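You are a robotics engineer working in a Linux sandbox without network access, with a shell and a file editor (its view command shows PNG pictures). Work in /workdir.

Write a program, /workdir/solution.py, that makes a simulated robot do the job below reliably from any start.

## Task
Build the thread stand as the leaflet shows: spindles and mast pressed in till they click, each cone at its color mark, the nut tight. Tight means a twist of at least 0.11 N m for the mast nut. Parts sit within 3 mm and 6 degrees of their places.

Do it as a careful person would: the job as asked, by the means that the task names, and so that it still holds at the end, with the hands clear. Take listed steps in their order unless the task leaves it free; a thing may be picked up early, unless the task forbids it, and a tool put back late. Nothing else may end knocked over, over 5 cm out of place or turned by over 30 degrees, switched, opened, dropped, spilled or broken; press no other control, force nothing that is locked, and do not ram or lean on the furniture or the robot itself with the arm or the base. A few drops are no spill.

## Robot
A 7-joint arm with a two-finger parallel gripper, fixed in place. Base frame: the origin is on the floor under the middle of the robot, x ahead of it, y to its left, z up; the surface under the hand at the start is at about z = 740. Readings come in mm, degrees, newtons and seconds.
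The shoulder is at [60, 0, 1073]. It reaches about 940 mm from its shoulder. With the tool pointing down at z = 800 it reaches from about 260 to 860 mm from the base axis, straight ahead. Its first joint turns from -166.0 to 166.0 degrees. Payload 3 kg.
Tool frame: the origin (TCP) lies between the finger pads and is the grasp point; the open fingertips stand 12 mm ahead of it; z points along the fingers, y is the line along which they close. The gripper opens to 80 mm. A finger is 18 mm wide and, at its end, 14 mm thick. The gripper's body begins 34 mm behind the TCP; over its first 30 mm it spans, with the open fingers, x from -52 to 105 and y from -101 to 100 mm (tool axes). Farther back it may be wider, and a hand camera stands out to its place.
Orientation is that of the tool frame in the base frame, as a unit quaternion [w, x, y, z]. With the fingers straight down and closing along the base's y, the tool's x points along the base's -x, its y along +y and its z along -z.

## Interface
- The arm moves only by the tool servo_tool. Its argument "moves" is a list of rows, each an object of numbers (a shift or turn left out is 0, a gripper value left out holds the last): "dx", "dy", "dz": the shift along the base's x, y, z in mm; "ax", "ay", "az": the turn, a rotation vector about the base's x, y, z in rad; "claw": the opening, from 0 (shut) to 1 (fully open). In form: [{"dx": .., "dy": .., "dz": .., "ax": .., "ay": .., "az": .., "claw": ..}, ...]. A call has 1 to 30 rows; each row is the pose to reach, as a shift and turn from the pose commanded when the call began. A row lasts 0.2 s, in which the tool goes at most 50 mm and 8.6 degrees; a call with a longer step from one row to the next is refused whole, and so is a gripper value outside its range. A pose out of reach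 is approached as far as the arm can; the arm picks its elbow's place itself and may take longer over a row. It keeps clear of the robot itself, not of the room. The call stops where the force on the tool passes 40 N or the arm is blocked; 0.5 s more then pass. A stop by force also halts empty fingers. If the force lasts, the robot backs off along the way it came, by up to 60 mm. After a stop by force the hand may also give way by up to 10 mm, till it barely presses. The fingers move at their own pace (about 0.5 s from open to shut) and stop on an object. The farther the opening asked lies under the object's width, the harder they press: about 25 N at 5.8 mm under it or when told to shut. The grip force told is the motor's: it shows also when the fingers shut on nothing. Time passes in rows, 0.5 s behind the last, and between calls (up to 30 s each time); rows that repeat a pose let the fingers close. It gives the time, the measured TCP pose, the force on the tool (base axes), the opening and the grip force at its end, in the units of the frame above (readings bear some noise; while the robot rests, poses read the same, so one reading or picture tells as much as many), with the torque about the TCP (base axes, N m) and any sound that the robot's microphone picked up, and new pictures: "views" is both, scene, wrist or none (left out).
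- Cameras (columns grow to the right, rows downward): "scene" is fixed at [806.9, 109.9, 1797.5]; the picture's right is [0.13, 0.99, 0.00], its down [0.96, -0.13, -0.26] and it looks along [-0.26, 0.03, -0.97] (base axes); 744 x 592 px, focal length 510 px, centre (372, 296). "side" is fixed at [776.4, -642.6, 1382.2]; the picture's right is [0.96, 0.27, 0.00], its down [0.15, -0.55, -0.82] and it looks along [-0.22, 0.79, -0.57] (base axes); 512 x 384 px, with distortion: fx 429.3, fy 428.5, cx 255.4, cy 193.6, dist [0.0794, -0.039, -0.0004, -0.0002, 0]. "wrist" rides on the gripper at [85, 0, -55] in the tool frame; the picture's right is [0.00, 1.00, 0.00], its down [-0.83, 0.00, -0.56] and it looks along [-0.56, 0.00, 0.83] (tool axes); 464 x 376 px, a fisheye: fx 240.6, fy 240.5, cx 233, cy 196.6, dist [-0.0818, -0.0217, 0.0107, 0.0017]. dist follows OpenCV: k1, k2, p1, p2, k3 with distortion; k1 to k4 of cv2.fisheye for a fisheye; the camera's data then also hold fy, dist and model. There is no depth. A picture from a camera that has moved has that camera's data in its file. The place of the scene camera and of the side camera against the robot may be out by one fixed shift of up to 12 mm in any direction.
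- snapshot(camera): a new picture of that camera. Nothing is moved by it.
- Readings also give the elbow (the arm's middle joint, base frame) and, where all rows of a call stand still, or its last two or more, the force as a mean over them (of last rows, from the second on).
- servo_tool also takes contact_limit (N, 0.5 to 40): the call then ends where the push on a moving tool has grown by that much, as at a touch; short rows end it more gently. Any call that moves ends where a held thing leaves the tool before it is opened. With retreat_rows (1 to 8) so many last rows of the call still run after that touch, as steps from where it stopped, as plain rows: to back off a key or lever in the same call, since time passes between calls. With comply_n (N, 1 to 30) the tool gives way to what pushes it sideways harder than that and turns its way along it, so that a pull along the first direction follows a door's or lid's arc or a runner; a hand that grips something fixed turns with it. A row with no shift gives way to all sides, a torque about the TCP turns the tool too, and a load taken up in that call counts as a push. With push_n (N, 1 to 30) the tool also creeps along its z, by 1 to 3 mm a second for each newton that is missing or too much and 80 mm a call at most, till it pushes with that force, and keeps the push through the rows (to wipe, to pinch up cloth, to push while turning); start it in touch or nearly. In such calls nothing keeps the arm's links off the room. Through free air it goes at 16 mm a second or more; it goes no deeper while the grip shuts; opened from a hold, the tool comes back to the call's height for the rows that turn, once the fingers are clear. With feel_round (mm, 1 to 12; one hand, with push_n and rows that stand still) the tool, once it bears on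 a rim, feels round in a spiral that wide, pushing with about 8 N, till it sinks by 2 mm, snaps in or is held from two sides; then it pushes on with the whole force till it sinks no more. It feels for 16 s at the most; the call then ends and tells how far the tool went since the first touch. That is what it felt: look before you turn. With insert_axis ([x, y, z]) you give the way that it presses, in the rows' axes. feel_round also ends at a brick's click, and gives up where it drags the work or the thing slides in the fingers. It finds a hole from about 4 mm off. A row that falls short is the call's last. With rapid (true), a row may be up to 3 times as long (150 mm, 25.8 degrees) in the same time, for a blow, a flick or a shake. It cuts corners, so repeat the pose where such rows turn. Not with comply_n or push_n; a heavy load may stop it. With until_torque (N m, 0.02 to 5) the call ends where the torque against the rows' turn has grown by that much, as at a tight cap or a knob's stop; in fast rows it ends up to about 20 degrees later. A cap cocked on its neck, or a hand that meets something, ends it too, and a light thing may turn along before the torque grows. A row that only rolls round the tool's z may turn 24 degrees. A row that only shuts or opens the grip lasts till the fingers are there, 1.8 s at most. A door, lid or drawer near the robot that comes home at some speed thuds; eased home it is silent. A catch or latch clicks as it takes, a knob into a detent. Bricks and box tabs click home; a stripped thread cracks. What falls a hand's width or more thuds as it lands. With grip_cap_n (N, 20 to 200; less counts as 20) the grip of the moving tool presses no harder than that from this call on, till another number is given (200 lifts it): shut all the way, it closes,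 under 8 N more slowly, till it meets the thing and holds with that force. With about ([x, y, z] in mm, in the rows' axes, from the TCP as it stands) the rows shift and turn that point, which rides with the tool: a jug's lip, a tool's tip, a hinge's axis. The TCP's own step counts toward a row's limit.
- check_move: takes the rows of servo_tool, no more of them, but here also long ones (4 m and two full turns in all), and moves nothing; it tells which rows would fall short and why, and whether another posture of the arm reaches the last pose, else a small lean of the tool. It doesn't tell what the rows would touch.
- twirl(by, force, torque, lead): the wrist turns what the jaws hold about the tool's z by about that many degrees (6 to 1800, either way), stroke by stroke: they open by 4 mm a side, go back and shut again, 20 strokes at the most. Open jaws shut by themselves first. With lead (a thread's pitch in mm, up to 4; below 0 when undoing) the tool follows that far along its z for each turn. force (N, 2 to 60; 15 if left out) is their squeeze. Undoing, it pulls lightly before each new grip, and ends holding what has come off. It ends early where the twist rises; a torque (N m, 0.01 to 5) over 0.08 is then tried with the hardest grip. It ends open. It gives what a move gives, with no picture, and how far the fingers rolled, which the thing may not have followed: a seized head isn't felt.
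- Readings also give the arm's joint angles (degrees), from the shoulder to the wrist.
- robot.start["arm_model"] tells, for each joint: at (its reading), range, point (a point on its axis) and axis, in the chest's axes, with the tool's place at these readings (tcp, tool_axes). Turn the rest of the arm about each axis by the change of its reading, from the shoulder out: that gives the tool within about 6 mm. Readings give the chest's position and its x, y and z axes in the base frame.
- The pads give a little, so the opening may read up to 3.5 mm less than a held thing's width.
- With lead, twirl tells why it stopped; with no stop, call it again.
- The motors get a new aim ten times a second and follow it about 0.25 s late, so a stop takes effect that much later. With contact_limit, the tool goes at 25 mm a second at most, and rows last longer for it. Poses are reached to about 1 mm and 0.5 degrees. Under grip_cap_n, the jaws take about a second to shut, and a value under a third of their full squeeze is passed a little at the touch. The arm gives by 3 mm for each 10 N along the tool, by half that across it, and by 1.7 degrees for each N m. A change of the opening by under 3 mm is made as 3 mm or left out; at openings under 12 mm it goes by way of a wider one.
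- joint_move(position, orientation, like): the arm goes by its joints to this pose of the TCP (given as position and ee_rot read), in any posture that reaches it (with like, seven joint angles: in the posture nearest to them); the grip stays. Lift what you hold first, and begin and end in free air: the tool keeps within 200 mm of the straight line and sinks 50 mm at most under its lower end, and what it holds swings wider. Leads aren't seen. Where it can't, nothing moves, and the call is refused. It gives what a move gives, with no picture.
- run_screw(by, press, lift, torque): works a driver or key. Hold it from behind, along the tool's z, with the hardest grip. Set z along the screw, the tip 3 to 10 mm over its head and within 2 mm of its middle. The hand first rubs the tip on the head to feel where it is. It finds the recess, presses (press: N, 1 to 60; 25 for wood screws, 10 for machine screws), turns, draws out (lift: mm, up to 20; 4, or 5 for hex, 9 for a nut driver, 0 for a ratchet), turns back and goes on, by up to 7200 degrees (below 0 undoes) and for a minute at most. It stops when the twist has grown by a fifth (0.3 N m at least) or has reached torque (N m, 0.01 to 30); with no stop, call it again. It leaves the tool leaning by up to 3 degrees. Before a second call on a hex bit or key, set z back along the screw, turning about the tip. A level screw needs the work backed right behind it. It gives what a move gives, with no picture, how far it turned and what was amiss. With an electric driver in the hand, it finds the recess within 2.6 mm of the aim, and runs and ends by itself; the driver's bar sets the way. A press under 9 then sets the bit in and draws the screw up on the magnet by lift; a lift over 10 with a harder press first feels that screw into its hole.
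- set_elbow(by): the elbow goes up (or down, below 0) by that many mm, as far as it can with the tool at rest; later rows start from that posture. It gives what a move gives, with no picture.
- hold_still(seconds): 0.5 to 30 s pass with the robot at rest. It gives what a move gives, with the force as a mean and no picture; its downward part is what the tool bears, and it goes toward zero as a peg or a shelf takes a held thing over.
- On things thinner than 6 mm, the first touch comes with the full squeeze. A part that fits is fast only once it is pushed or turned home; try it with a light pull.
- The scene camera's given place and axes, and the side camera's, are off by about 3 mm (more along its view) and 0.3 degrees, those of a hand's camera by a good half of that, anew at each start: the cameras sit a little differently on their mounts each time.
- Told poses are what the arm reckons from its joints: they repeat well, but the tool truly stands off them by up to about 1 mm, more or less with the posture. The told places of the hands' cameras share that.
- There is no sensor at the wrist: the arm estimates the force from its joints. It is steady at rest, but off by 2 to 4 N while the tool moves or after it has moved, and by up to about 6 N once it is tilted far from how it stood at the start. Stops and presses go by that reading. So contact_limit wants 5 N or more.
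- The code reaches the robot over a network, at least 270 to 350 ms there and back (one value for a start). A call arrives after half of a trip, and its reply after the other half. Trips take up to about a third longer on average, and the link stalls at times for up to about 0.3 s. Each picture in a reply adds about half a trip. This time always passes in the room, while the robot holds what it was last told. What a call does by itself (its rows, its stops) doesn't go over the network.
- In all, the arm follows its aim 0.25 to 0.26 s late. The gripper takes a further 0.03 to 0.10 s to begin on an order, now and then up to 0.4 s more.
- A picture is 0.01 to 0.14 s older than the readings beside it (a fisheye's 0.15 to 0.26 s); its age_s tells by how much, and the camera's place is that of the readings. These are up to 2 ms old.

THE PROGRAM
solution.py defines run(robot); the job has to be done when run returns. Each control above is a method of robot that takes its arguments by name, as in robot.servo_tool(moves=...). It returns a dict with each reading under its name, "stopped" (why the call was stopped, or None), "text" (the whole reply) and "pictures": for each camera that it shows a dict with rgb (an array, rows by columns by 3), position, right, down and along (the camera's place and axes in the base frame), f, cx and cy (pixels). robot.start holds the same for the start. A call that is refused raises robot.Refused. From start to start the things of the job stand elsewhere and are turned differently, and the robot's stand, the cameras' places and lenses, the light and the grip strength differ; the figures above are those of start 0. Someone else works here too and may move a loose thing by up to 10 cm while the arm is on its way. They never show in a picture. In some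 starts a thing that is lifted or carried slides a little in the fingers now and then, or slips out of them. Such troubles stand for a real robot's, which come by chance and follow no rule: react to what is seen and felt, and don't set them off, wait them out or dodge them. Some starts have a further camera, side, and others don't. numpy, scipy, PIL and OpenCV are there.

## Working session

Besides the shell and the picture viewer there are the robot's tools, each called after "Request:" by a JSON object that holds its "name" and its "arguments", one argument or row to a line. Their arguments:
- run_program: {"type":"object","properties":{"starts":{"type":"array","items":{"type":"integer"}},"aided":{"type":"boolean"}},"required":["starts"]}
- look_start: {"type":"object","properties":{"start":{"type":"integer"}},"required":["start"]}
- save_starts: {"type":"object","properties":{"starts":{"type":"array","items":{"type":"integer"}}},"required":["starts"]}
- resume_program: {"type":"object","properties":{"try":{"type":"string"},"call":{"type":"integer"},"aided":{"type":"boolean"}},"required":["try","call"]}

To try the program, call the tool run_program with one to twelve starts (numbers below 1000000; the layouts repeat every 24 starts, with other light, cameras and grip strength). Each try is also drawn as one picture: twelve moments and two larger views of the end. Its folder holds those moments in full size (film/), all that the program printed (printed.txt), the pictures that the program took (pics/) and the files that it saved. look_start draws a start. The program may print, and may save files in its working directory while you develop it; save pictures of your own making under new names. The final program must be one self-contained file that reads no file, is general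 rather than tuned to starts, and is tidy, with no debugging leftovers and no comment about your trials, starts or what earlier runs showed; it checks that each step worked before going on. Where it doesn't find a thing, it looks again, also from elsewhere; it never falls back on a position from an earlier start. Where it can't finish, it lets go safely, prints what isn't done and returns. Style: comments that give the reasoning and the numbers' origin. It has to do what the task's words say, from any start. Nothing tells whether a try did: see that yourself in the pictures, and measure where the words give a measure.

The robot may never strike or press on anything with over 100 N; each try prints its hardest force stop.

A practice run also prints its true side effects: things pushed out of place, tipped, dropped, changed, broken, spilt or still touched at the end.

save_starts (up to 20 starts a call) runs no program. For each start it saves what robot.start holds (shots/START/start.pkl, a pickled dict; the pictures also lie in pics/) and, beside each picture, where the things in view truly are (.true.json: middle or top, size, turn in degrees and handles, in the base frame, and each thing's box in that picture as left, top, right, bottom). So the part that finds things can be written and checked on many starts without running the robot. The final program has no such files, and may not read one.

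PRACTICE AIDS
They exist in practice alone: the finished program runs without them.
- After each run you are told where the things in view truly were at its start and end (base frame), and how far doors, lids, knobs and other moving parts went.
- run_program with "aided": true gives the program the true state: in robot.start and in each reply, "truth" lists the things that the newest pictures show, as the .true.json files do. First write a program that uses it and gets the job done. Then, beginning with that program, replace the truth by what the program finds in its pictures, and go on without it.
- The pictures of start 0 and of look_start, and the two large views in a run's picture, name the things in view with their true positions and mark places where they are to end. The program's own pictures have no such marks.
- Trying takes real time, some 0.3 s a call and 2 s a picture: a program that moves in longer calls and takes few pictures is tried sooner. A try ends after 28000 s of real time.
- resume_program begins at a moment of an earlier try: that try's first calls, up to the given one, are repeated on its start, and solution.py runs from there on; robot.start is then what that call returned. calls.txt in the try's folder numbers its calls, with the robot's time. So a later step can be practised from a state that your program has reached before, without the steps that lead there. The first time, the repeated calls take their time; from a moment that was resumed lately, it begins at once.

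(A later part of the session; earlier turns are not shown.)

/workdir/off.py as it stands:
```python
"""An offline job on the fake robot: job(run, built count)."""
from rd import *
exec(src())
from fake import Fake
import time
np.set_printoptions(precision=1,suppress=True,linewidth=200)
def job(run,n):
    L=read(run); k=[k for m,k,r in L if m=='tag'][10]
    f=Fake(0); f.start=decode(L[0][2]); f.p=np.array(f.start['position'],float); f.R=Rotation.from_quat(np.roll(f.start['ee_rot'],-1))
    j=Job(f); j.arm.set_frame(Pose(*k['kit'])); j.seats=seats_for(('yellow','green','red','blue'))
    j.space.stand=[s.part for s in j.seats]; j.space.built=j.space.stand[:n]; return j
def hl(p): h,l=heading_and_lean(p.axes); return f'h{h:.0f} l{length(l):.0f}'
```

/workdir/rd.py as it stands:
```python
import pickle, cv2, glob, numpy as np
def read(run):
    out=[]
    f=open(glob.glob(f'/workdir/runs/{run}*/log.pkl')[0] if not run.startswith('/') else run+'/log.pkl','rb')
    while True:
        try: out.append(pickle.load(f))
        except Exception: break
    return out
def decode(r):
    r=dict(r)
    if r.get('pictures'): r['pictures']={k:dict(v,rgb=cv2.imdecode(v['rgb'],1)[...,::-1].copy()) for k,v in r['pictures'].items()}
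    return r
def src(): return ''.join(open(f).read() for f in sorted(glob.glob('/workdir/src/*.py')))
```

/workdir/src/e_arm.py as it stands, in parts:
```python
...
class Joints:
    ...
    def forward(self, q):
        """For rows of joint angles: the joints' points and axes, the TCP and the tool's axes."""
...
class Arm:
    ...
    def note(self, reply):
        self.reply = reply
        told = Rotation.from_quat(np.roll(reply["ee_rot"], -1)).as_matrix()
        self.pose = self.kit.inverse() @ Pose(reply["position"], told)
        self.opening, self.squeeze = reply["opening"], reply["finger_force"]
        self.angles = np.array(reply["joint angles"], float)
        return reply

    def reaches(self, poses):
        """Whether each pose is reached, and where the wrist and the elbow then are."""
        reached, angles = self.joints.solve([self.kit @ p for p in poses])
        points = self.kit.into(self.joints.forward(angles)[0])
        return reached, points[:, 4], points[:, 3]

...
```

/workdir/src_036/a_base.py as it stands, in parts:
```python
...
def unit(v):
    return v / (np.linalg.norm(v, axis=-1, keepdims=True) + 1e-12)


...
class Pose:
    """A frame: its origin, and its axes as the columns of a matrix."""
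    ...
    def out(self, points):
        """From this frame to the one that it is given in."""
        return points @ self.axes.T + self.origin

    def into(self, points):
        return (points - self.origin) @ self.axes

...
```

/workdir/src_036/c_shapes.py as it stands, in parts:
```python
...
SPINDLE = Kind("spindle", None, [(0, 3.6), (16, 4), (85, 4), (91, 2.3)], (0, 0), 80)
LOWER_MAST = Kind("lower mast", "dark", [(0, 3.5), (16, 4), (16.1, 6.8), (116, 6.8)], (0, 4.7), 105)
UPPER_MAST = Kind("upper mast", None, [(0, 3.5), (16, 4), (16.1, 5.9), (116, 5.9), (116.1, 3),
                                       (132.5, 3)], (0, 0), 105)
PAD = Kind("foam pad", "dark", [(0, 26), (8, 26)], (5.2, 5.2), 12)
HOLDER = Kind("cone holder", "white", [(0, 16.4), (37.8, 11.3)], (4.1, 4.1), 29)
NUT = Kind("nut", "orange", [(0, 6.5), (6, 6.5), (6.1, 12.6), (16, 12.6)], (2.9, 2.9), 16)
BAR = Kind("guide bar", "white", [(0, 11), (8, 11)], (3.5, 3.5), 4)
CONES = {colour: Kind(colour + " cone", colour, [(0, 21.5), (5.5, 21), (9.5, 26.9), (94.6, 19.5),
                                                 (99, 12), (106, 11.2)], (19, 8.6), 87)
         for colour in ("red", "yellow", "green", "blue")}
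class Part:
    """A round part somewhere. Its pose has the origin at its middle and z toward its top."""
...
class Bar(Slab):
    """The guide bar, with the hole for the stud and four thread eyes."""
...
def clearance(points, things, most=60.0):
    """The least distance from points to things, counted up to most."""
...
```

View /workdir/runs/038_start165/film.png

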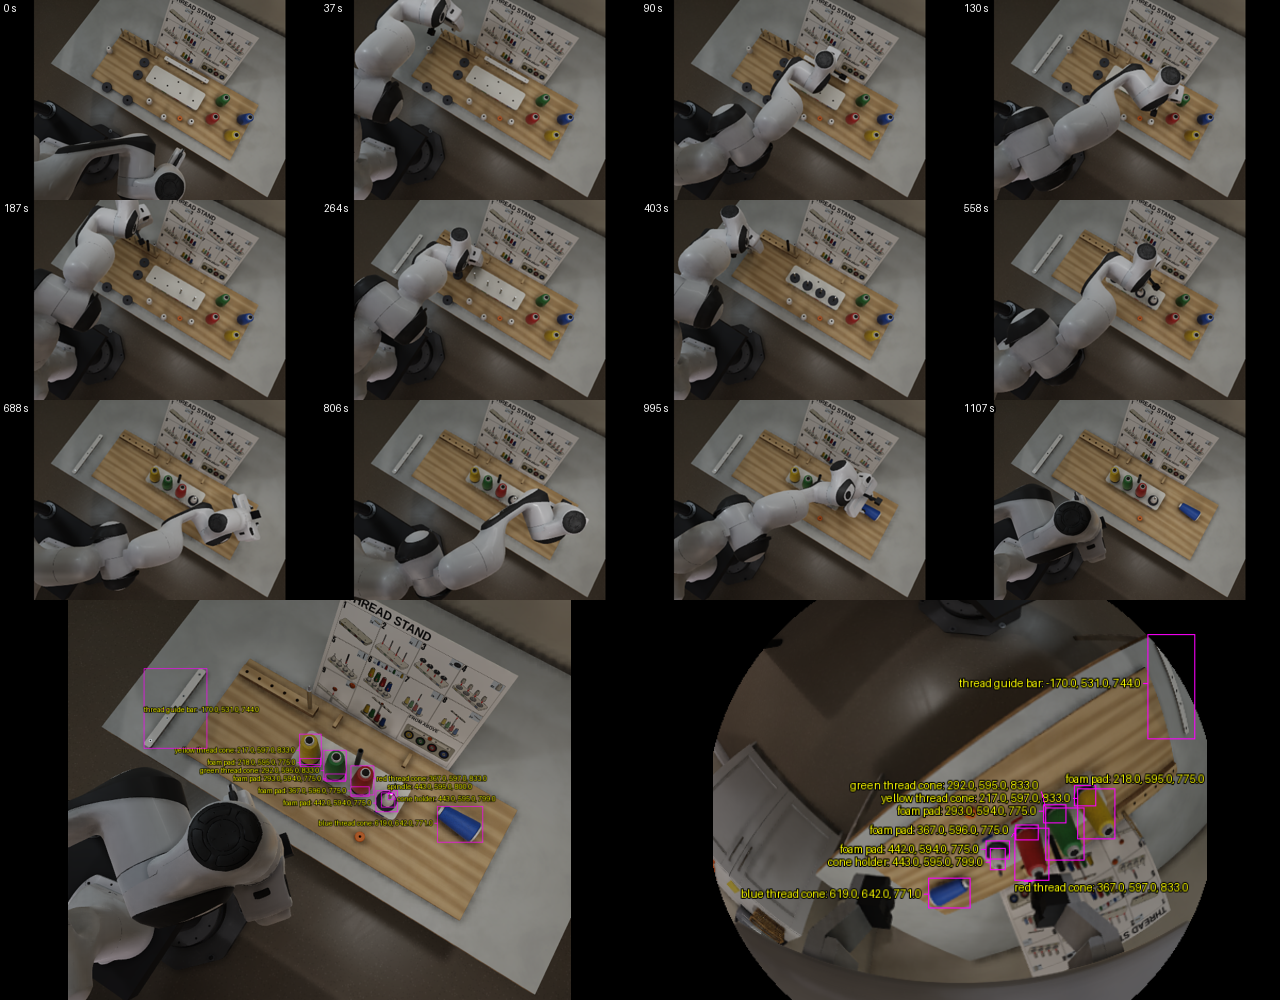

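```bash
cd /workdir; sed -n '1,75p' src/e_arm.py; ls runs/038_start165/film; cat > /tmp/p.py <<'E'
from off import *
j=job('038_start165',16); a=j.arm
L=read('038_start165'); n=0
for name,k,r in L:
    if name in('state','tag','start'): continue
    n+=1
    if n in(504,505,536,565,593,633) and 'position' in r:
        a.note(r); P=a.kit.into(a.joints.forward(np.radians([r['joint angles']]))[0])[0]
        ok,w,e=a.reaches([a.pose])
        print(n,a.pose.origin,hl(a.pose),'z',a.pose.axes[:,2].round(2),r['joint angles'],'elbow told',a.kit.into(np.array(r['elbow'])),'\n  pts',P[3:].round().tolist(),'\n  planned',w,e, r['text'][:0])
print(a.shoulder)
E
python3 - < /tmp/p.py
```

```text
# ---------------------------------------------------------------------------- the arm

class Joints:
    """The arm's model: which poses it reaches with the elbow up, and where its links then are."""

    MARGINS = np.array([6, 6, 6, 2, 8, 6, 8])       # kept from the joints' limits

    def __init__(self, start):
        model = start["arm_model"]
        chest = Pose(start["chest position"], np.array(start["chest axes"], float).T)
        self.at = np.radians(model["at"])
        self.low, self.high = np.radians(np.array(model["range"], float).T
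                                         + [self.MARGINS, -self.MARGINS])
        self.points = chest.out(np.array(model["point"], float))
        self.axes = unit(np.array(model["axis"], float) @ chest.axes.T)
        tool_axes = Rotation.from_matrix(np.array(model["tool_axes"], float).T).as_matrix()
        self.tool = chest @ Pose(model["tcp"], tool_axes)
        self.shoulder = self.points[1]

    def forward(self, q):
        """For rows of joint angles: the joints' points and axes, the TCP and the tool's axes."""
        axes, shift = np.tile(np.eye(3), (len(q), 1, 1)), np.zeros((len(q), 3))
        joint_points, joint_axes = [], []
        for point, axis, angle in zip(self.points, self.axes, (q - self.at).T):
            joint_points.append(axes @ point + shift)
            joint_axes.append(axes @ axis)
            axes = axes @ Rotation.from_rotvec(angle[:, None] * axis).as_matrix()
            shift = joint_points[-1] - axes @ point
        return (np.stack(joint_points, 1), np.stack(joint_axes, 1),
                axes @ self.tool.origin + shift, axes @ self.tool.axes)

    def solve(self, poses):
        """For poses in the base frame: whether each is reached, and with which joint angles."""
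        goal, goal_axes = np.array([p.origin for p in poses]), np.array([p.axes for p in poses])
        first = np.array([bearing(p.origin - 200 * p.axes[:, 2] - self.shoulder) for p in poses])
        heading = np.array([heading_and_lean(p.axes)[0] for p in poses])
        q = np.tile([0.0, 10, 0, 110, 0, 60, 0], (len(poses), 1))
        q[:, 0], q[:, 6] = first, wrap(first - heading, -45)
        q = np.radians(q)
        free = np.array([1, 1, 0, 1, 1, 1, 1])      # the third joint at 0 keeps the elbow up
        for _ in range(30):
            points, axes, tcp, tool_axes = self.forward(q)
            miss = np.c_[(goal - tcp) / 300, Rotation.from_matrix(
                goal_axes @ tool_axes.transpose(0, 2, 1)).as_rotvec()]
            rates = np.concatenate([np.cross(axes, tcp[:, None] - points) / 300, axes], 2)
            rates = rates * free[:, None]
            step = rates @ np.linalg.solve(rates.transpose(0, 2, 1) @ rates + 0.002 * np.eye(6),
                                           miss[..., None])
            q = np.clip(q + np.clip(step[..., 0], -0.35, 0.35), self.low, self.high)
        # An elbow bent by less than 35 degrees is nearly stretched and holds the tool badly.
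        return (abs(miss).max(axis=1) < 0.004) & (q[:, 3] > np.radians(35)), q


class Slipped(Failed):
    """The held thing has left the fingers."""


class Arm:
    """The robot's calls in the kit's frame, with the commanded pose kept track of."""

    FAST, CAREFUL, SLOW = 45.0, 20.0, 4.0       # mm a row

    def __init__(self, robot):
        self.robot = robot
        self.joints = Joints(robot.start)
        self.kit, self.mount, self.white = IDENTITY, np.zeros(6), np.ones(3)
        self.note(robot.start)
        self.aim = self.pose

    def set_frame(self, kit):
        change = kit.inverse() @ self.kit
        self.kit, self.pose, self.aim = kit, change @ self.pose, change @ self.aim

00_0s.png
01_37s.png
02_90s.png
03_130s.png
04_187s.png
05_264s.png
06_403s.png
07_558s.png
08_688s.png
09_806s.png
10_995s.png
11_1107s.png
504 [254.9 -77.4 827.7] h176 l47 z [ 0.7 -0.1 -0.7] [48.8, 66.0, 13.6, 59.1, -74.0, 52.0, -76.5] elbow told [ -73.8 -466.6 1128. ] 
  pts [[-73.0, -467.0, 1128.0], [112.0, -153.0, 982.0], [112.0, -153.0, 982.0], [183.0, -72.0, 894.0]] 
  planned [[ 108.9 -153.6  980.9]] [[ -92.3 -454.7 1132.9]] 
505 [258.1 -74.  827.7] h175 l47 z [ 0.7 -0.  -0.7] [49.0, 66.9, 13.4, 57.5, -73.8, 51.7, -76.3] elbow told [ -73.6 -465.8 1123.2] 
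  pts [[-74.0, -466.0, 1123.0], [114.0, -152.0, 981.0], [114.0, -152.0, 981.0], [185.0, -70.0, 895.0]] 
  planned [[ 111.6 -152.2  979.4]] [[ -91.1 -454.2 1127.4]] 
536 [258.3 -73.2 829.2] h175 l48 z [ 0.7 -0.  -0.7] [50.0, 66.7, 11.6, 57.5, -72.2, 50.8, -76.1] elbow told [ -76.8 -464.7 1124. ] 
  pts [[-76.0, -464.0, 1123.0], [114.0, -151.0, 981.0], [114.0, -151.0, 981.0], [185.0, -69.0, 895.0]] 
  planned [[ 111.3 -151.6  980.3]] [[ -91.3 -454.1 1127.4]] 
565 [260.6 -74.1 821.8] h174 l48 z [ 0.7 -0.  -0.7] [50.5, 67.6, 10.3, 56.7, -71.3, 50.2, -75.6] elbow told [ -76.7 -462.4 1119. ] 
  pts [[-76.0, -463.0, 1118.0], [116.0, -152.0, 974.0], [116.0, -152.0, 974.0], [188.0, -70.0, 888.0]] 
  planned [[ 113.8 -152.4  973.2]] [[ -89.8 -453.9 1121.1]] 
593 [258.8 -72.5 829.3] h175 l48 z [ 0.7 -0.  -0.7] [51.1, 66.8, 9.6, 57.0, -70.1, 50.3, -76.7] elbow told [ -78.6 -461.6 1122.9] 
  pts [[-79.0, -462.0, 1122.0], [114.0, -150.0, 981.0], [114.0, -150.0, 981.0], [186.0, -68.0, 896.0]] 
  planned [[ 111.4 -150.6  980.2]] [[ -91.4 -453.7 1125.8]] 
633 [256.4 -77.7 828.3] h176 l47 z [ 0.7 -0.1 -0.7] [53.1, 65.2, 5.5, 59.1, -65.4, 49.0, -78.3] elbow told [ -83.7 -459.6 1131. ] 
  pts [[-84.0, -460.0, 1131.0], [112.0, -153.0, 984.0], [112.0, -153.0, 984.0], [185.0, -72.0, 897.0]] 
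  planned [[ 110.8 -153.2  982.2]] [[ -91.6 -454.8 1131.5]] 
[-270.5 -721.6 1072.7]
```

```bash
cd /workdir; sed -n '36,100p' src/a_base.py; sed -n '/^class Thing/,/^class Base/p' src/c_shapes.py | grep -v '^$' | head -150; sed -n '/^def hold_in/,/^def rod_in_hole/p;/^def find_bar/,/^def [a-e]/p' src/d_fit.py
```

```text
RACK_HOLES = np.array([[x, -10.0, RACK] for x in range(-385, -184, 40)])


class Failed(Exception):
    """A step did not work; the message says what was seen or felt."""


class Hopeless(Failed):
    """Trying the step again would not help."""


# ---------------------------------------------------------------------------- geometry

def unit(v):
    return v / (np.linalg.norm(v, axis=-1, keepdims=True) + 1e-12)


def length(v):
    return float(np.linalg.norm(v))


def turn(vector):
    """Matrix of a rotation vector given in degrees."""
    return Rotation.from_rotvec(vector, degrees=True).as_matrix()


def turn_between(start, end):
    """Rotation vector, in degrees, that takes one orientation to another."""
    return Rotation.from_matrix(end @ start.T).as_rotvec(degrees=True)


def angle_between(a, b):
    return float(np.degrees(np.arctan2(length(np.cross(a, b)), a @ b)))


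def swing(a, b):
    """Rotation vector of the least turn from direction a to direction b."""
    axis = np.cross(a, b)
    if length(axis) < 1e-9:
        axis = np.cross(a, EX + 0.1 * EY)
    return unit(axis) * angle_between(a, b)


def compass(heading):
    return np.array([np.cos(np.radians(heading)), np.sin(np.radians(heading)), 0.0])


def tilted(tilt, heading):
    """The direction that leans from straight up by tilt toward heading."""
    return np.cos(np.radians(tilt)) * UP + np.sin(np.radians(tilt)) * compass(heading)


def bearing(v):
    return float(np.degrees(np.arctan2(v[1], v[0])))


def wrap(angle, middle=0.0):
    return (angle - middle + 180) % 360 - 180 + middle


def hand_down(heading, tilt=0.0):
    """Tool axes with the fingers down and the hand camera facing along heading.

    A tilt above 0 makes the fingers point toward the heading, too.
    """
def hold_in(view, held, covers):
    """A held part as the hand camera shows it. It may have slid or swung between the pads."""
    tool, score = view.tool, likeness([view], held, covers)[0]

    def slid(part):
        if part.kind is not PAD:
            return slide([view], part, 14, covers, (part.axis,))
        # Both ways look much alike from the camera, but a pinched disc mostly rolls sideways.
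        sideways, outward = (slide([view], part, 8, covers, (way,)) for way in tool.axes.T[::2])
        return outward if outward[1] > sideways[1] + 0.08 else sideways

    tried = [(held, score + 0.08), slid(held)]
    if max(score, tried[1][1]) < SEEN + 0.05 and held.kind is not BAR:
        for angle in range(-60, 61, 6):
            swung, swung_score = slid(held.turned(angle * tool.axes[:, 1], tool.out(5 * UP)))
            tried.append((swung, swung_score - 0.05 - abs(angle) / 600))
    seen = max(tried, key=lambda pair: pair[1])[0]
    if held.kind is not PAD:    # pinched foam has no shape that is exact enough to fit
        spread = (0.7, 0.2, 1.0, 0.7, 2.5, 0.7 if held.kind is BAR else 2.5)
        seen = fit([view], seen, spread, covers, tool.axes, tool.origin)
    # The hold as reckoned is better than this one picture unless they clearly differ.
    differs = length(seen.point(0) - held.point(0)) > 2 or angle_between(seen.axis, held.axis) > 4
    return seen if differs and likeness([view], seen, covers)[0] > max(ROD_SEEN, score) else held


def dragged(views, slab, covers):
    """The motion by which the base or the board has slid from its known place, or None."""
    before, guess = likeness(views, slab, covers)[0], slab
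    if before < SURE:
        guess = max((slide(views, slab.turned(angle * UP, slab.middle), 26, covers)
                     for angle in np.arange(-4.5, 5, 1.5)), key=lambda pair: pair[1])[0]
    seen = fit(views, guess, (2, 2, 0.01, 0.01, 0.01, 1), covers)
    # A fit gains up to 0.05 on a slab that hasn't moved, and 0.15 for a slide of 3 mm.
    if likeness(views, seen, covers)[0] > max(before + 0.08, SEEN):
        return seen.pose @ slab.pose.inverse()
    return None


def find_bar(views, area, covers):
def find_bar(views, area, covers):
    """The bar, found by its row of holes, as a list of one or none."""
    """The bar, found by its row of holes, as a list of one or none."""
    best = ([], SEEN)
    best = ([], SEEN)
    for view, z in product(views, (TABLE + 8, BOARD + 8, BOARD + 20)):
    for view, z in product(views, (TABLE + 8, BOARD + 8, BOARD + 20)):
        holes = dark_holes(view, area, z, 5.5)
        holes = dark_holes(view, area, z, 5.5)
        pairs = match_holes(holes[~inside(LEAFLET_AREA, holes)][:40], Bar.HOLES, 2.5)
        pairs = match_holes(holes[~inside(LEAFLET_AREA, holes)][:40], Bar.HOLES, 2.5)
        if len(pairs) >= 3:
        if len(pairs) >= 3:
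            along = Bar.HOLES[[i for i, _ in pairs], 0]
            along = Bar.HOLES[[i for i, _ in pairs], 0]
            way, middle = np.polyfit(along, np.array([point for _, point in pairs]), 1)
            way, middle = np.polyfit(along, np.array([point for _, point in pairs]), 1)
            bar, score = settle(nearest_views(views, middle) or [view],
            bar, score = settle(nearest_views(views, middle) or [view],
                                Bar(middle - 4 * UP, bearing(way)), covers)
                                Bar(middle - 4 * UP, bearing(way)), covers)
            if score > best[1]:
            if score > best[1]:
                best = ([bar], score)
                best = ([bar], score)
    return best[0]
    return best[0]




def rod_in_hole(views, kind, mouth, covers):
def rod_in_hole(views, kind, mouth, covers):
    """A rod of this kind as it would stand in a hole, and how well the views agree."""
    # In the rack a spindle's foot rests on the board. The other holes have a catch, on which
    # a rod may rest higher.
    in_rack = inside(RACK_AREA, mouth)
    rod = Part.standing(kind, mouth - UP * (HOLE_DEPTH + 2 * (in_rack and kind is SPINDLE)))
    views = nearest_views(views, rod.point(0.7 * kind.height))
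    rod = slide(views, rod, 2.5, covers)[0]
    if not in_rack:
        rod = slide(views, rod.shifted(5 * UP), 6, covers, ways=(UP,))[0]
    return settle(views, rod, covers)


def streaks(view, kind, area):
    """Yields rods lying flat where the view has a streak of their size, the clearest first.

    A rod differs from the floor on both its sides, and unlike the edges of the furniture it ends.
    """
    step, radius = 2.0, kind.width / 2
    plan = Plan(view, area, BOARD + radius + 5, step)
    tone = cv2.GaussianBlur(np.log(plan.rgb + DARK) @ TONE, (0, 0), radius / 3 / step)
    free = plan.valid & ~inside(LEAFLET_AREA, plan.points, -8)
    free &= view.project(plan.points)[..., 1] < 0.66 * len(view.rgb)        # above the fingers
    grid = np.dstack(np.meshgrid(*map(np.arange, free.shape[::-1]))).astype(np.float32)
    half = kind.height / 2 / step
    x, y = np.meshgrid(*[np.arange(-int(half) - 14, int(half) + 15)] * 2)
    headings, scores = np.arange(0, 180, 6), []
    for heading in headings:
        along, across = compass(heading)[:2], compass(heading + 90)[:2]
        left, right = (tone - sample(tone, grid + side * across * (radius + 3) / step)
                       for side in (-1, 1))
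        ridge = np.maximum((left * right).sum(axis=2), 0)
        ridge = ridge / (ridge + 0.12 ** 2) * free
        t, on_line = x * along[0] + y * along[1], abs(x * across[0] + y * across[1]) < 1
        body, *ends = (cv2.filter2D(ridge, -1, np.float32(mask / mask.sum())) for mask in (
            on_line & (abs(t) < 0.9 * half), on_line & (abs(t - half - 9) < 5),
            on_line & (abs(t + half + 9) < 5)))
        scores.append(body - 0.6 * np.maximum(*ends))
    scores = np.array(scores)
    while scores.max() > 0.2:
        i, row, column = np.unravel_index(scores.argmax(), scores.shape)
        rod = Part(kind, plan.point(column, row), compass(headings[i]))
        scores[:, rod.distance(plan.points) < 4] = 0
        yield rod


def raised(rod, eye, heights):
    """The rod with its ends moved along their lines of sight to other heights."""
    ends = [end + (eye - end) * (z - end[2]) / (eye - end)[2]
            for end, z in zip((rod.point(0), rod.point(rod.kind.height)), heights)]
    return Part(rod.kind, (ends[0] + ends[1]) / 2, ends[1] - ends[0])


def find_fallen_rod(views, kind, area, covers, earlier):
    """A rod that lies or leans somewhere, as a list of one or none.

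    What the earlier views show at the same place belongs to the furniture.
    """
    def merit(rod):
        before = likeness(nearest_views(earlier, rod.middle), rod, covers)[0]
        sunk = max(0.0, -clearance(rod.skin(10), covers, 0) - 3)
        near = nearest_views(views, rod.middle)
        if not near or clearance(rod.middle[None], covers, 1) < 0:
            return 0.0
        return (likeness(near, rod, covers)[0] - 0.4 * (1 - colour_share(near, rod))
                - max(0.0, before - 0.15) - sunk / 10)

    tried = []
    for view in views:
        for rod in islice(streaks(view, kind, area), 8):
            eye = view.pose.origin
            flat = raised(rod, eye, [floor_under(rod.middle) + kind.width / 2] * 2)
            before = likeness(nearest_views(earlier, flat.middle), flat, covers)[0]
            tried.append((slide([view], flat, 2.5, covers)[1] - before, flat, eye))
    best = ([], 0.7 * ROD_SEEN)       # a close look will tell
    for _, flat, eye in sorted(tried, key=lambda t: -t[0])[:5]:
        near = nearest_views(views, flat.middle) or views
        levels = flat.middle[2] + np.array([-22, -9, 0, 8, 15, 22, 32, 45])
        levels = levels[levels > TABLE]
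        rods = [raised(flat, eye, heights) for heights in product(levels, repeat=2)]
        rods.sort(key=lambda rod: 0.002 * abs(rod.tilt - 90) - likeness(near, rod, covers)[0])
        for rod in [flat] + rods[:2]:
            rod = right_way_round(near, rod, covers)
            if merit(rod) > best[1]:
                best = ([rod], merit(rod))
    return best[0]


def flipped(part):
    return Part(part.kind, part.middle, -part.axis)


def settle_rod(views, rod, covers):
    """Fits a fallen rod: across its length, then along it, where only its ends tell."""
    rod = fit(views, rod, (3, 3, 3, 4, 4, 4), covers)
    rod = slide(views, rod, 20, covers, ways=(rod.axis,))[0]
    rod = fit(views, rod, (3, 3, 3, 4, 4, 4), covers)
    # The pictures give the height of bright steel to about 6 mm only, so the floor has a say.
    points = np.linspace(rod.point(0), rod.point(rod.kind.height), 9)
    levels = np.maximum(floor_under(points), floor_under(rod.middle)) + rod.kind.width / 2
    gaps, eye = (points[:, 2] - levels)[[0, -1]], views[0].pose.origin
    could_lean = clearance(rod.skin(10), covers, 5) < 4
    if np.ptp(levels) == 0 and gaps.max() < (5 if could_lean else 14):      # it lies flat
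        return fit(views, raised(rod, eye, levels[[0, -1]]), (3, 3, 0.1, 0.1, 0.1, 4), covers)
    if -9 < gaps.min() < 0:
        return raised(rod, eye, np.maximum(points[:, 2], levels)[[0, -1]])
    return rod


def right_way_round(views, rod, covers):
    """A fallen rod, or the same with its ends swapped, whichever fits the views better."""
    return max((settle_rod(views, way, covers) for way in (rod, flipped(rod))),
               key=lambda way: likeness(views, way, covers)[0])
```

```bash
cd /workdir; sed -n '4,135p' src/c_shapes.py | grep -v '^$'; sed -n '/^class Slab/,/^class Base/p' src/c_shapes.py | grep -v '^$'
```

```text
class Block:
    """A box, given by its limits (x from, x to, y from, y to, z from, z to) in a frame."""
    def __init__(self, limits, frame=IDENTITY):
        low, high = np.array(limits[::2], float), np.array(limits[1::2], float)
        self.half = (high - low) / 2
        self.pose = frame @ Pose((high + low) / 2, np.eye(3))
    def distance(self, points):
        q = abs(self.pose.into(points)) - self.half
        return np.linalg.norm(np.maximum(q, 0), axis=-1) + np.minimum(q.max(axis=-1), 0)
    def skin(self, spacing):
        """Points on its faces."""
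        ticks = [np.linspace(-h, h, int(np.ceil(2 * h / spacing)) + 1) for h in self.half]
        grid = np.stack(np.meshgrid(*ticks), axis=-1).reshape(-1, 3)
        return self.pose.out(grid[(abs(grid) > self.half - 1e-6).any(axis=1)])
class Kind:
    """A sort of part.
    profile is its outline as (height, radius) from the foot up, bores are the radii of the
    holes in its foot and top, and grip is the TCP's height over its foot when it is held.
    """
    def __init__(self, name, colour, profile, bores, grip):
        self.name, self.colour, self.bores, self.grip = name, colour, bores, grip
        self.heights, self.radii = np.array(profile, float).T
        self.height, self.width = self.heights[-1], 2 * self.radii.max()
        self.rod = self.height > 4 * self.width     # can stand only in a hole
    def radius(self, height):
        return np.interp(height, self.heights, self.radii)
    def width_at(self, height):
        """What the pads close on when the TCP is at this height."""
        return 2 * float(self.radius(height + np.arange(-12, 6)).max())
    @cached_property
    def rests(self):
        """The ways it lies still on a level floor, as (tilt, height of its middle).
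        They are the sides of its outline's hull that have its centre of mass over them.
        """
        h = np.linspace(0, self.height, 60)
        mass = np.array([0, np.average(h, weights=self.radius(h) ** 2) - self.height / 2])
        outline = np.c_[self.radii, self.heights - self.height / 2]
        hull = ConvexHull(np.vstack([outline, outline * [-1, 1]]))
        return [(float(np.degrees(np.arccos(np.clip(-up, -1, 1)))), -offset)
                for (out, up, offset), (a, b) in zip(hull.equations, hull.points[hull.simplices])
                if out > -1e-6 and 0 < (mass - a) @ (b - a) < (b - a) @ (b - a)]
# Parts are held near their tops, so that the hand's body stays over their neighbours. The
# nut's grip keeps the fingertips 4 mm over its foot, clear of the bar while it is turned.
SPINDLE = Kind("spindle", None, [(0, 3.6), (16, 4), (85, 4), (91, 2.3)], (0, 0), 80)
LOWER_MAST = Kind("lower mast", "dark", [(0, 3.5), (16, 4), (16.1, 6.8), (116, 6.8)], (0, 4.7), 105)
UPPER_MAST = Kind("upper mast", None, [(0, 3.5), (16, 4), (16.1, 5.9), (116, 5.9), (116.1, 3),
                                       (132.5, 3)], (0, 0), 105)
PAD = Kind("foam pad", "dark", [(0, 26), (8, 26)], (5.2, 5.2), 12)
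HOLDER = Kind("cone holder", "white", [(0, 16.4), (37.8, 11.3)], (4.1, 4.1), 29)
NUT = Kind("nut", "orange", [(0, 6.5), (6, 6.5), (6.1, 12.6), (16, 12.6)], (2.9, 2.9), 16)
BAR = Kind("guide bar", "white", [(0, 11), (8, 11)], (3.5, 3.5), 4)
CONES = {colour: Kind(colour + " cone", colour, [(0, 21.5), (5.5, 21), (9.5, 26.9), (94.6, 19.5),
                                                 (99, 12), (106, 11.2)], (19, 8.6), 87)
         for colour in ("red", "yellow", "green", "blue")}
class Part:
    """A round part somewhere. Its pose has the origin at its middle and z toward its top."""
    def __init__(self, kind, middle, axis=UP):
        self.kind = kind
        self.pose = Pose(middle, turn(swing(UP, np.asarray(axis, float))))
        self.squash = 1.0       # foam between the fingers is narrower along its y
        self.extent = np.hypot(kind.height, kind.width) / 2
    @classmethod
    def standing(cls, kind, foot):
        return cls(kind, np.asarray(foot, float) + UP * kind.height / 2)
    @property
    def middle(self):
        return self.pose.origin
    @property
    def axis(self):
        return self.pose.axes[:, 2]
    @property
    def tilt(self):
        return angle_between(self.axis, UP)
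    def point(self, height):
        """The point of its axis so far above its foot."""
        return self.middle + self.axis * (height - self.kind.height / 2)
    def moved(self, frame):
        other = copy(self)
        other.pose = frame @ self.pose
        return other
    def shifted(self, by):
        return self.moved(IDENTITY.shifted(by))
    def turned(self, vector, pivot):
        return self.moved(IDENTITY.turned(vector, pivot))
    def distance(self, points):
        q = self.pose.into(points)
        half = self.kind.height / 2
        radial = np.hypot(q[..., 0], q[..., 1]) - self.kind.radius(q[..., 2] + half)
        axial = abs(q[..., 2]) - half
        return (np.hypot(np.maximum(radial, 0), np.maximum(axial, 0))
                + np.minimum(np.maximum(radial, axial), 0))
    def skin(self, spacing):
        heights = np.linspace(0, self.kind.height, int(self.kind.height / spacing) + 2)
        angles = np.radians(np.arange(0, 360, 30))
        h, a = (v.ravel() for v in np.meshgrid(heights, angles))
        r = self.kind.radius(h)
        return self.pose.out(np.c_[r * np.cos(a), r * np.sin(a), h - self.kind.height / 2])
    def outline(self, eye):
        """Points and tangents of the edges that face the eye, and which of them are bold.
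        Outlines against the background and the rims of bores are bold; a crease between two
        faces that are both in sight may show little.
        """
        kind, spacing = self.kind, 2.5
class Slab(Part):
    """A long flat part with rounded corners and with holes. Its pose has x along it."""
    KIND = BLOCK = HOLES = RADII = CORNER = None
    LIT_TOP = False     # whether its top face stands out from its sides in any light
    def __init__(self, middle, heading=0.0):
        super().__init__(self.KIND, middle)
        self.pose, self.extent = Pose(middle, turn(UP * heading)), length(self.BLOCK.half)
    def distance(self, points):
        return self.BLOCK.distance(self.pose.into(points))
    def skin(self, spacing):
        return self.pose.out(self.BLOCK.skin(spacing))
    def outline(self, eye):
        eye, half, spacing, rows = self.pose.into(eye), self.BLOCK.half, self.extent / 26, []
        for along, side, level in product((0, 1), (-1, 1), (-1, 1)):
            in_sight = int(side * eye[1 - along] > half[1 - along]) + int(level * eye[2] > half[2])
            bold = in_sight == 1 or (level > 0 and self.LIT_TOP)
            straight = half[along] - self.CORNER
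            for t in np.arange(-straight, straight + 0.1, spacing / (1 + 2 * along)):
                point = half * [side, side, level]
                point[along] = t
                rows += [np.r_[point, np.eye(3)[along], bold]] * (in_sight > 0)
        for angle in range(15, 360, 30) if self.LIT_TOP else ():
            middle = (half - [self.CORNER, self.CORNER, 0]) * np.sign(compass(angle) + UP)
            rows.append(np.r_[middle + self.CORNER * compass(angle), compass(angle + 90), 1])
        for hole, radius in zip(self.HOLES * [1, 1, np.sign(eye[2])], self.RADII):
            rows += [np.r_[hole + radius * compass(angle), compass(angle + 90), 1]
                     for angle in range(0, 360, 24)]
        rows = np.array(rows)
        return self.pose.out(rows[:, :3]), rows[:, 3:6] @ self.pose.axes.T, rows[:, 6] > 0
class Bar(Slab):
    """The guide bar, with the hole for the stud and four thread eyes."""
    KIND, BLOCK, CORNER = BAR, Block((-130, 130, -11, 11, -4, 4)), 5
    HOLES = np.array([[x, 0.0, 4.0] for x in (0, -112.5, -37.5, 37.5, 112.5)])
    RADII = (3.5, 2.3, 2.3, 2.3, 2.3)
class Base(Slab):
```

```bash
cd /workdir; grep -n "reaches(" src/*.py | cut -c1-110; cat > /tmp/p.py <<'E'
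from off import *
import glob
K={k.name:k for k in (SPINDLE,LOWER_MAST,UPPER_MAST,PAD,HOLDER,NUT,BAR,*CONES.values())}
def thing(t):
    p=Bar(t[1]) if t[0]=='guide bar' else Part(K[t[0]],t[1]); p.pose=Pose(t[1],t[2]); return p
for run in ['038_start165','038_start168','038_start174','037_start157','038_start170']:
    j=job(run,0); a=j.arm; L=read(run); n=0; out=[]
    for name,k,r in L:
        if name=='state': S=k
        if name in('state','tag','start'): continue
        n+=1
        if 'position' not in r or n<25: continue
        P,A=a.joints.forward(np.radians([r['joint angles']]))[:2]
        P=a.kit.into(P[0]); ax=A[0,5]@a.kit.axes
        th=j.space.floors+j.space.fixed+[thing(t) for t in S['things']]+j.space.stand[:20-S['nleft']]
        d=unit(P[3]-P[4])
        c=[round(clearance(P[4]+s*80*ax+np.outer([0,50,100,150],d),th,200)) for s in(1,-1)]
        out.append((c,n,'BLOCK' if r['stopped'] and 'blocked' in r['stopped'] else ''))
    print(run,'+',sorted(out,key=lambda o:o[0][0])[:5],'\n   -',sorted(out,key=lambda o:o[0][1])[:5],'\n   B',[o[0] for o in out if o[2]])
E
python3 - < /tmp/p.py
```

```text
src/e_arm.py:88:    def reaches(self, poses):
src/f_space.py:98:            reached, wrists, elbows = self.arm.reaches(poses)
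src/f_space.py:161:        drawn_in = self.arm.reaches(tops)[0].argmax()
src/f_space.py:197:            if self.arm.reaches(rows)[0].all():
src/h_hands.py:482:            if all(without.room(pose, 0) > 0 for pose in way) and arm.reaches(way)[0].all()
038_start165 + [([46, 190], 565, 'BLOCK'), ([46, 190], 610, 'BLOCK'), ([46, 192], 704, ''), ([47, 189], 595, ''), ([48, 191], 566, '')] 
   - [([196, 125], 175, ''), ([196, 125], 176, ''), ([200, 145], 170, ''), ([200, 147], 174, ''), ([200, 148], 198, '')] 
   B [[50, 194], [50, 194], [46, 190], [49, 194], [46, 190], [51, 195], [51, 195], [50, 196], [50, 196], [51, 196], [50, 195], [49, 194], [50, 192], [50, 193], [49, 193], [51, 194], [50, 196], [49, 193]]
038_start168 + [([127, 160], 413, ''), ([127, 160], 414, ''), ([148, 174], 412, ''), ([155, 200], 756, ''), ([155, 200], 757, '')] 
   - [([193, 128], 295, ''), ([193, 128], 296, ''), ([200, 133], 272, ''), ([200, 133], 273, ''), ([200, 149], 290, '')] 
   B []
038_start174 + [([157, 200], 550, ''), ([157, 200], 551, ''), ([161, 155], 431, ''), ([163, 173], 341, ''), ([163, 173], 342, '')] 
   - [([195, 142], 221, ''), ([195, 142], 222, ''), ([200, 145], 197, ''), ([200, 146], 198, ''), ([161, 155], 431, '')] 
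   B []
037_start157 + [([81, 73], 65, ''), ([81, 73], 66, ''), ([81, 74], 67, ''), ([81, 74], 68, ''), ([83, 200], 273, '')] 
   - [([81, 73], 65, ''), ([81, 73], 66, ''), ([81, 74], 67, ''), ([81, 74], 68, ''), ([101, 95], 60, '')] 
   B []
038_start170 + [([84, 71], 488, ''), ([84, 71], 489, ''), ([105, 87], 487, ''), ([111, 200], 64, ''), ([112, 200], 65, '')] 
   - [([84, 71], 488, ''), ([84, 71], 489, ''), ([105, 87], 487, ''), ([133, 113], 490, ''), ([190, 125], 323, '')] 
   B []
```

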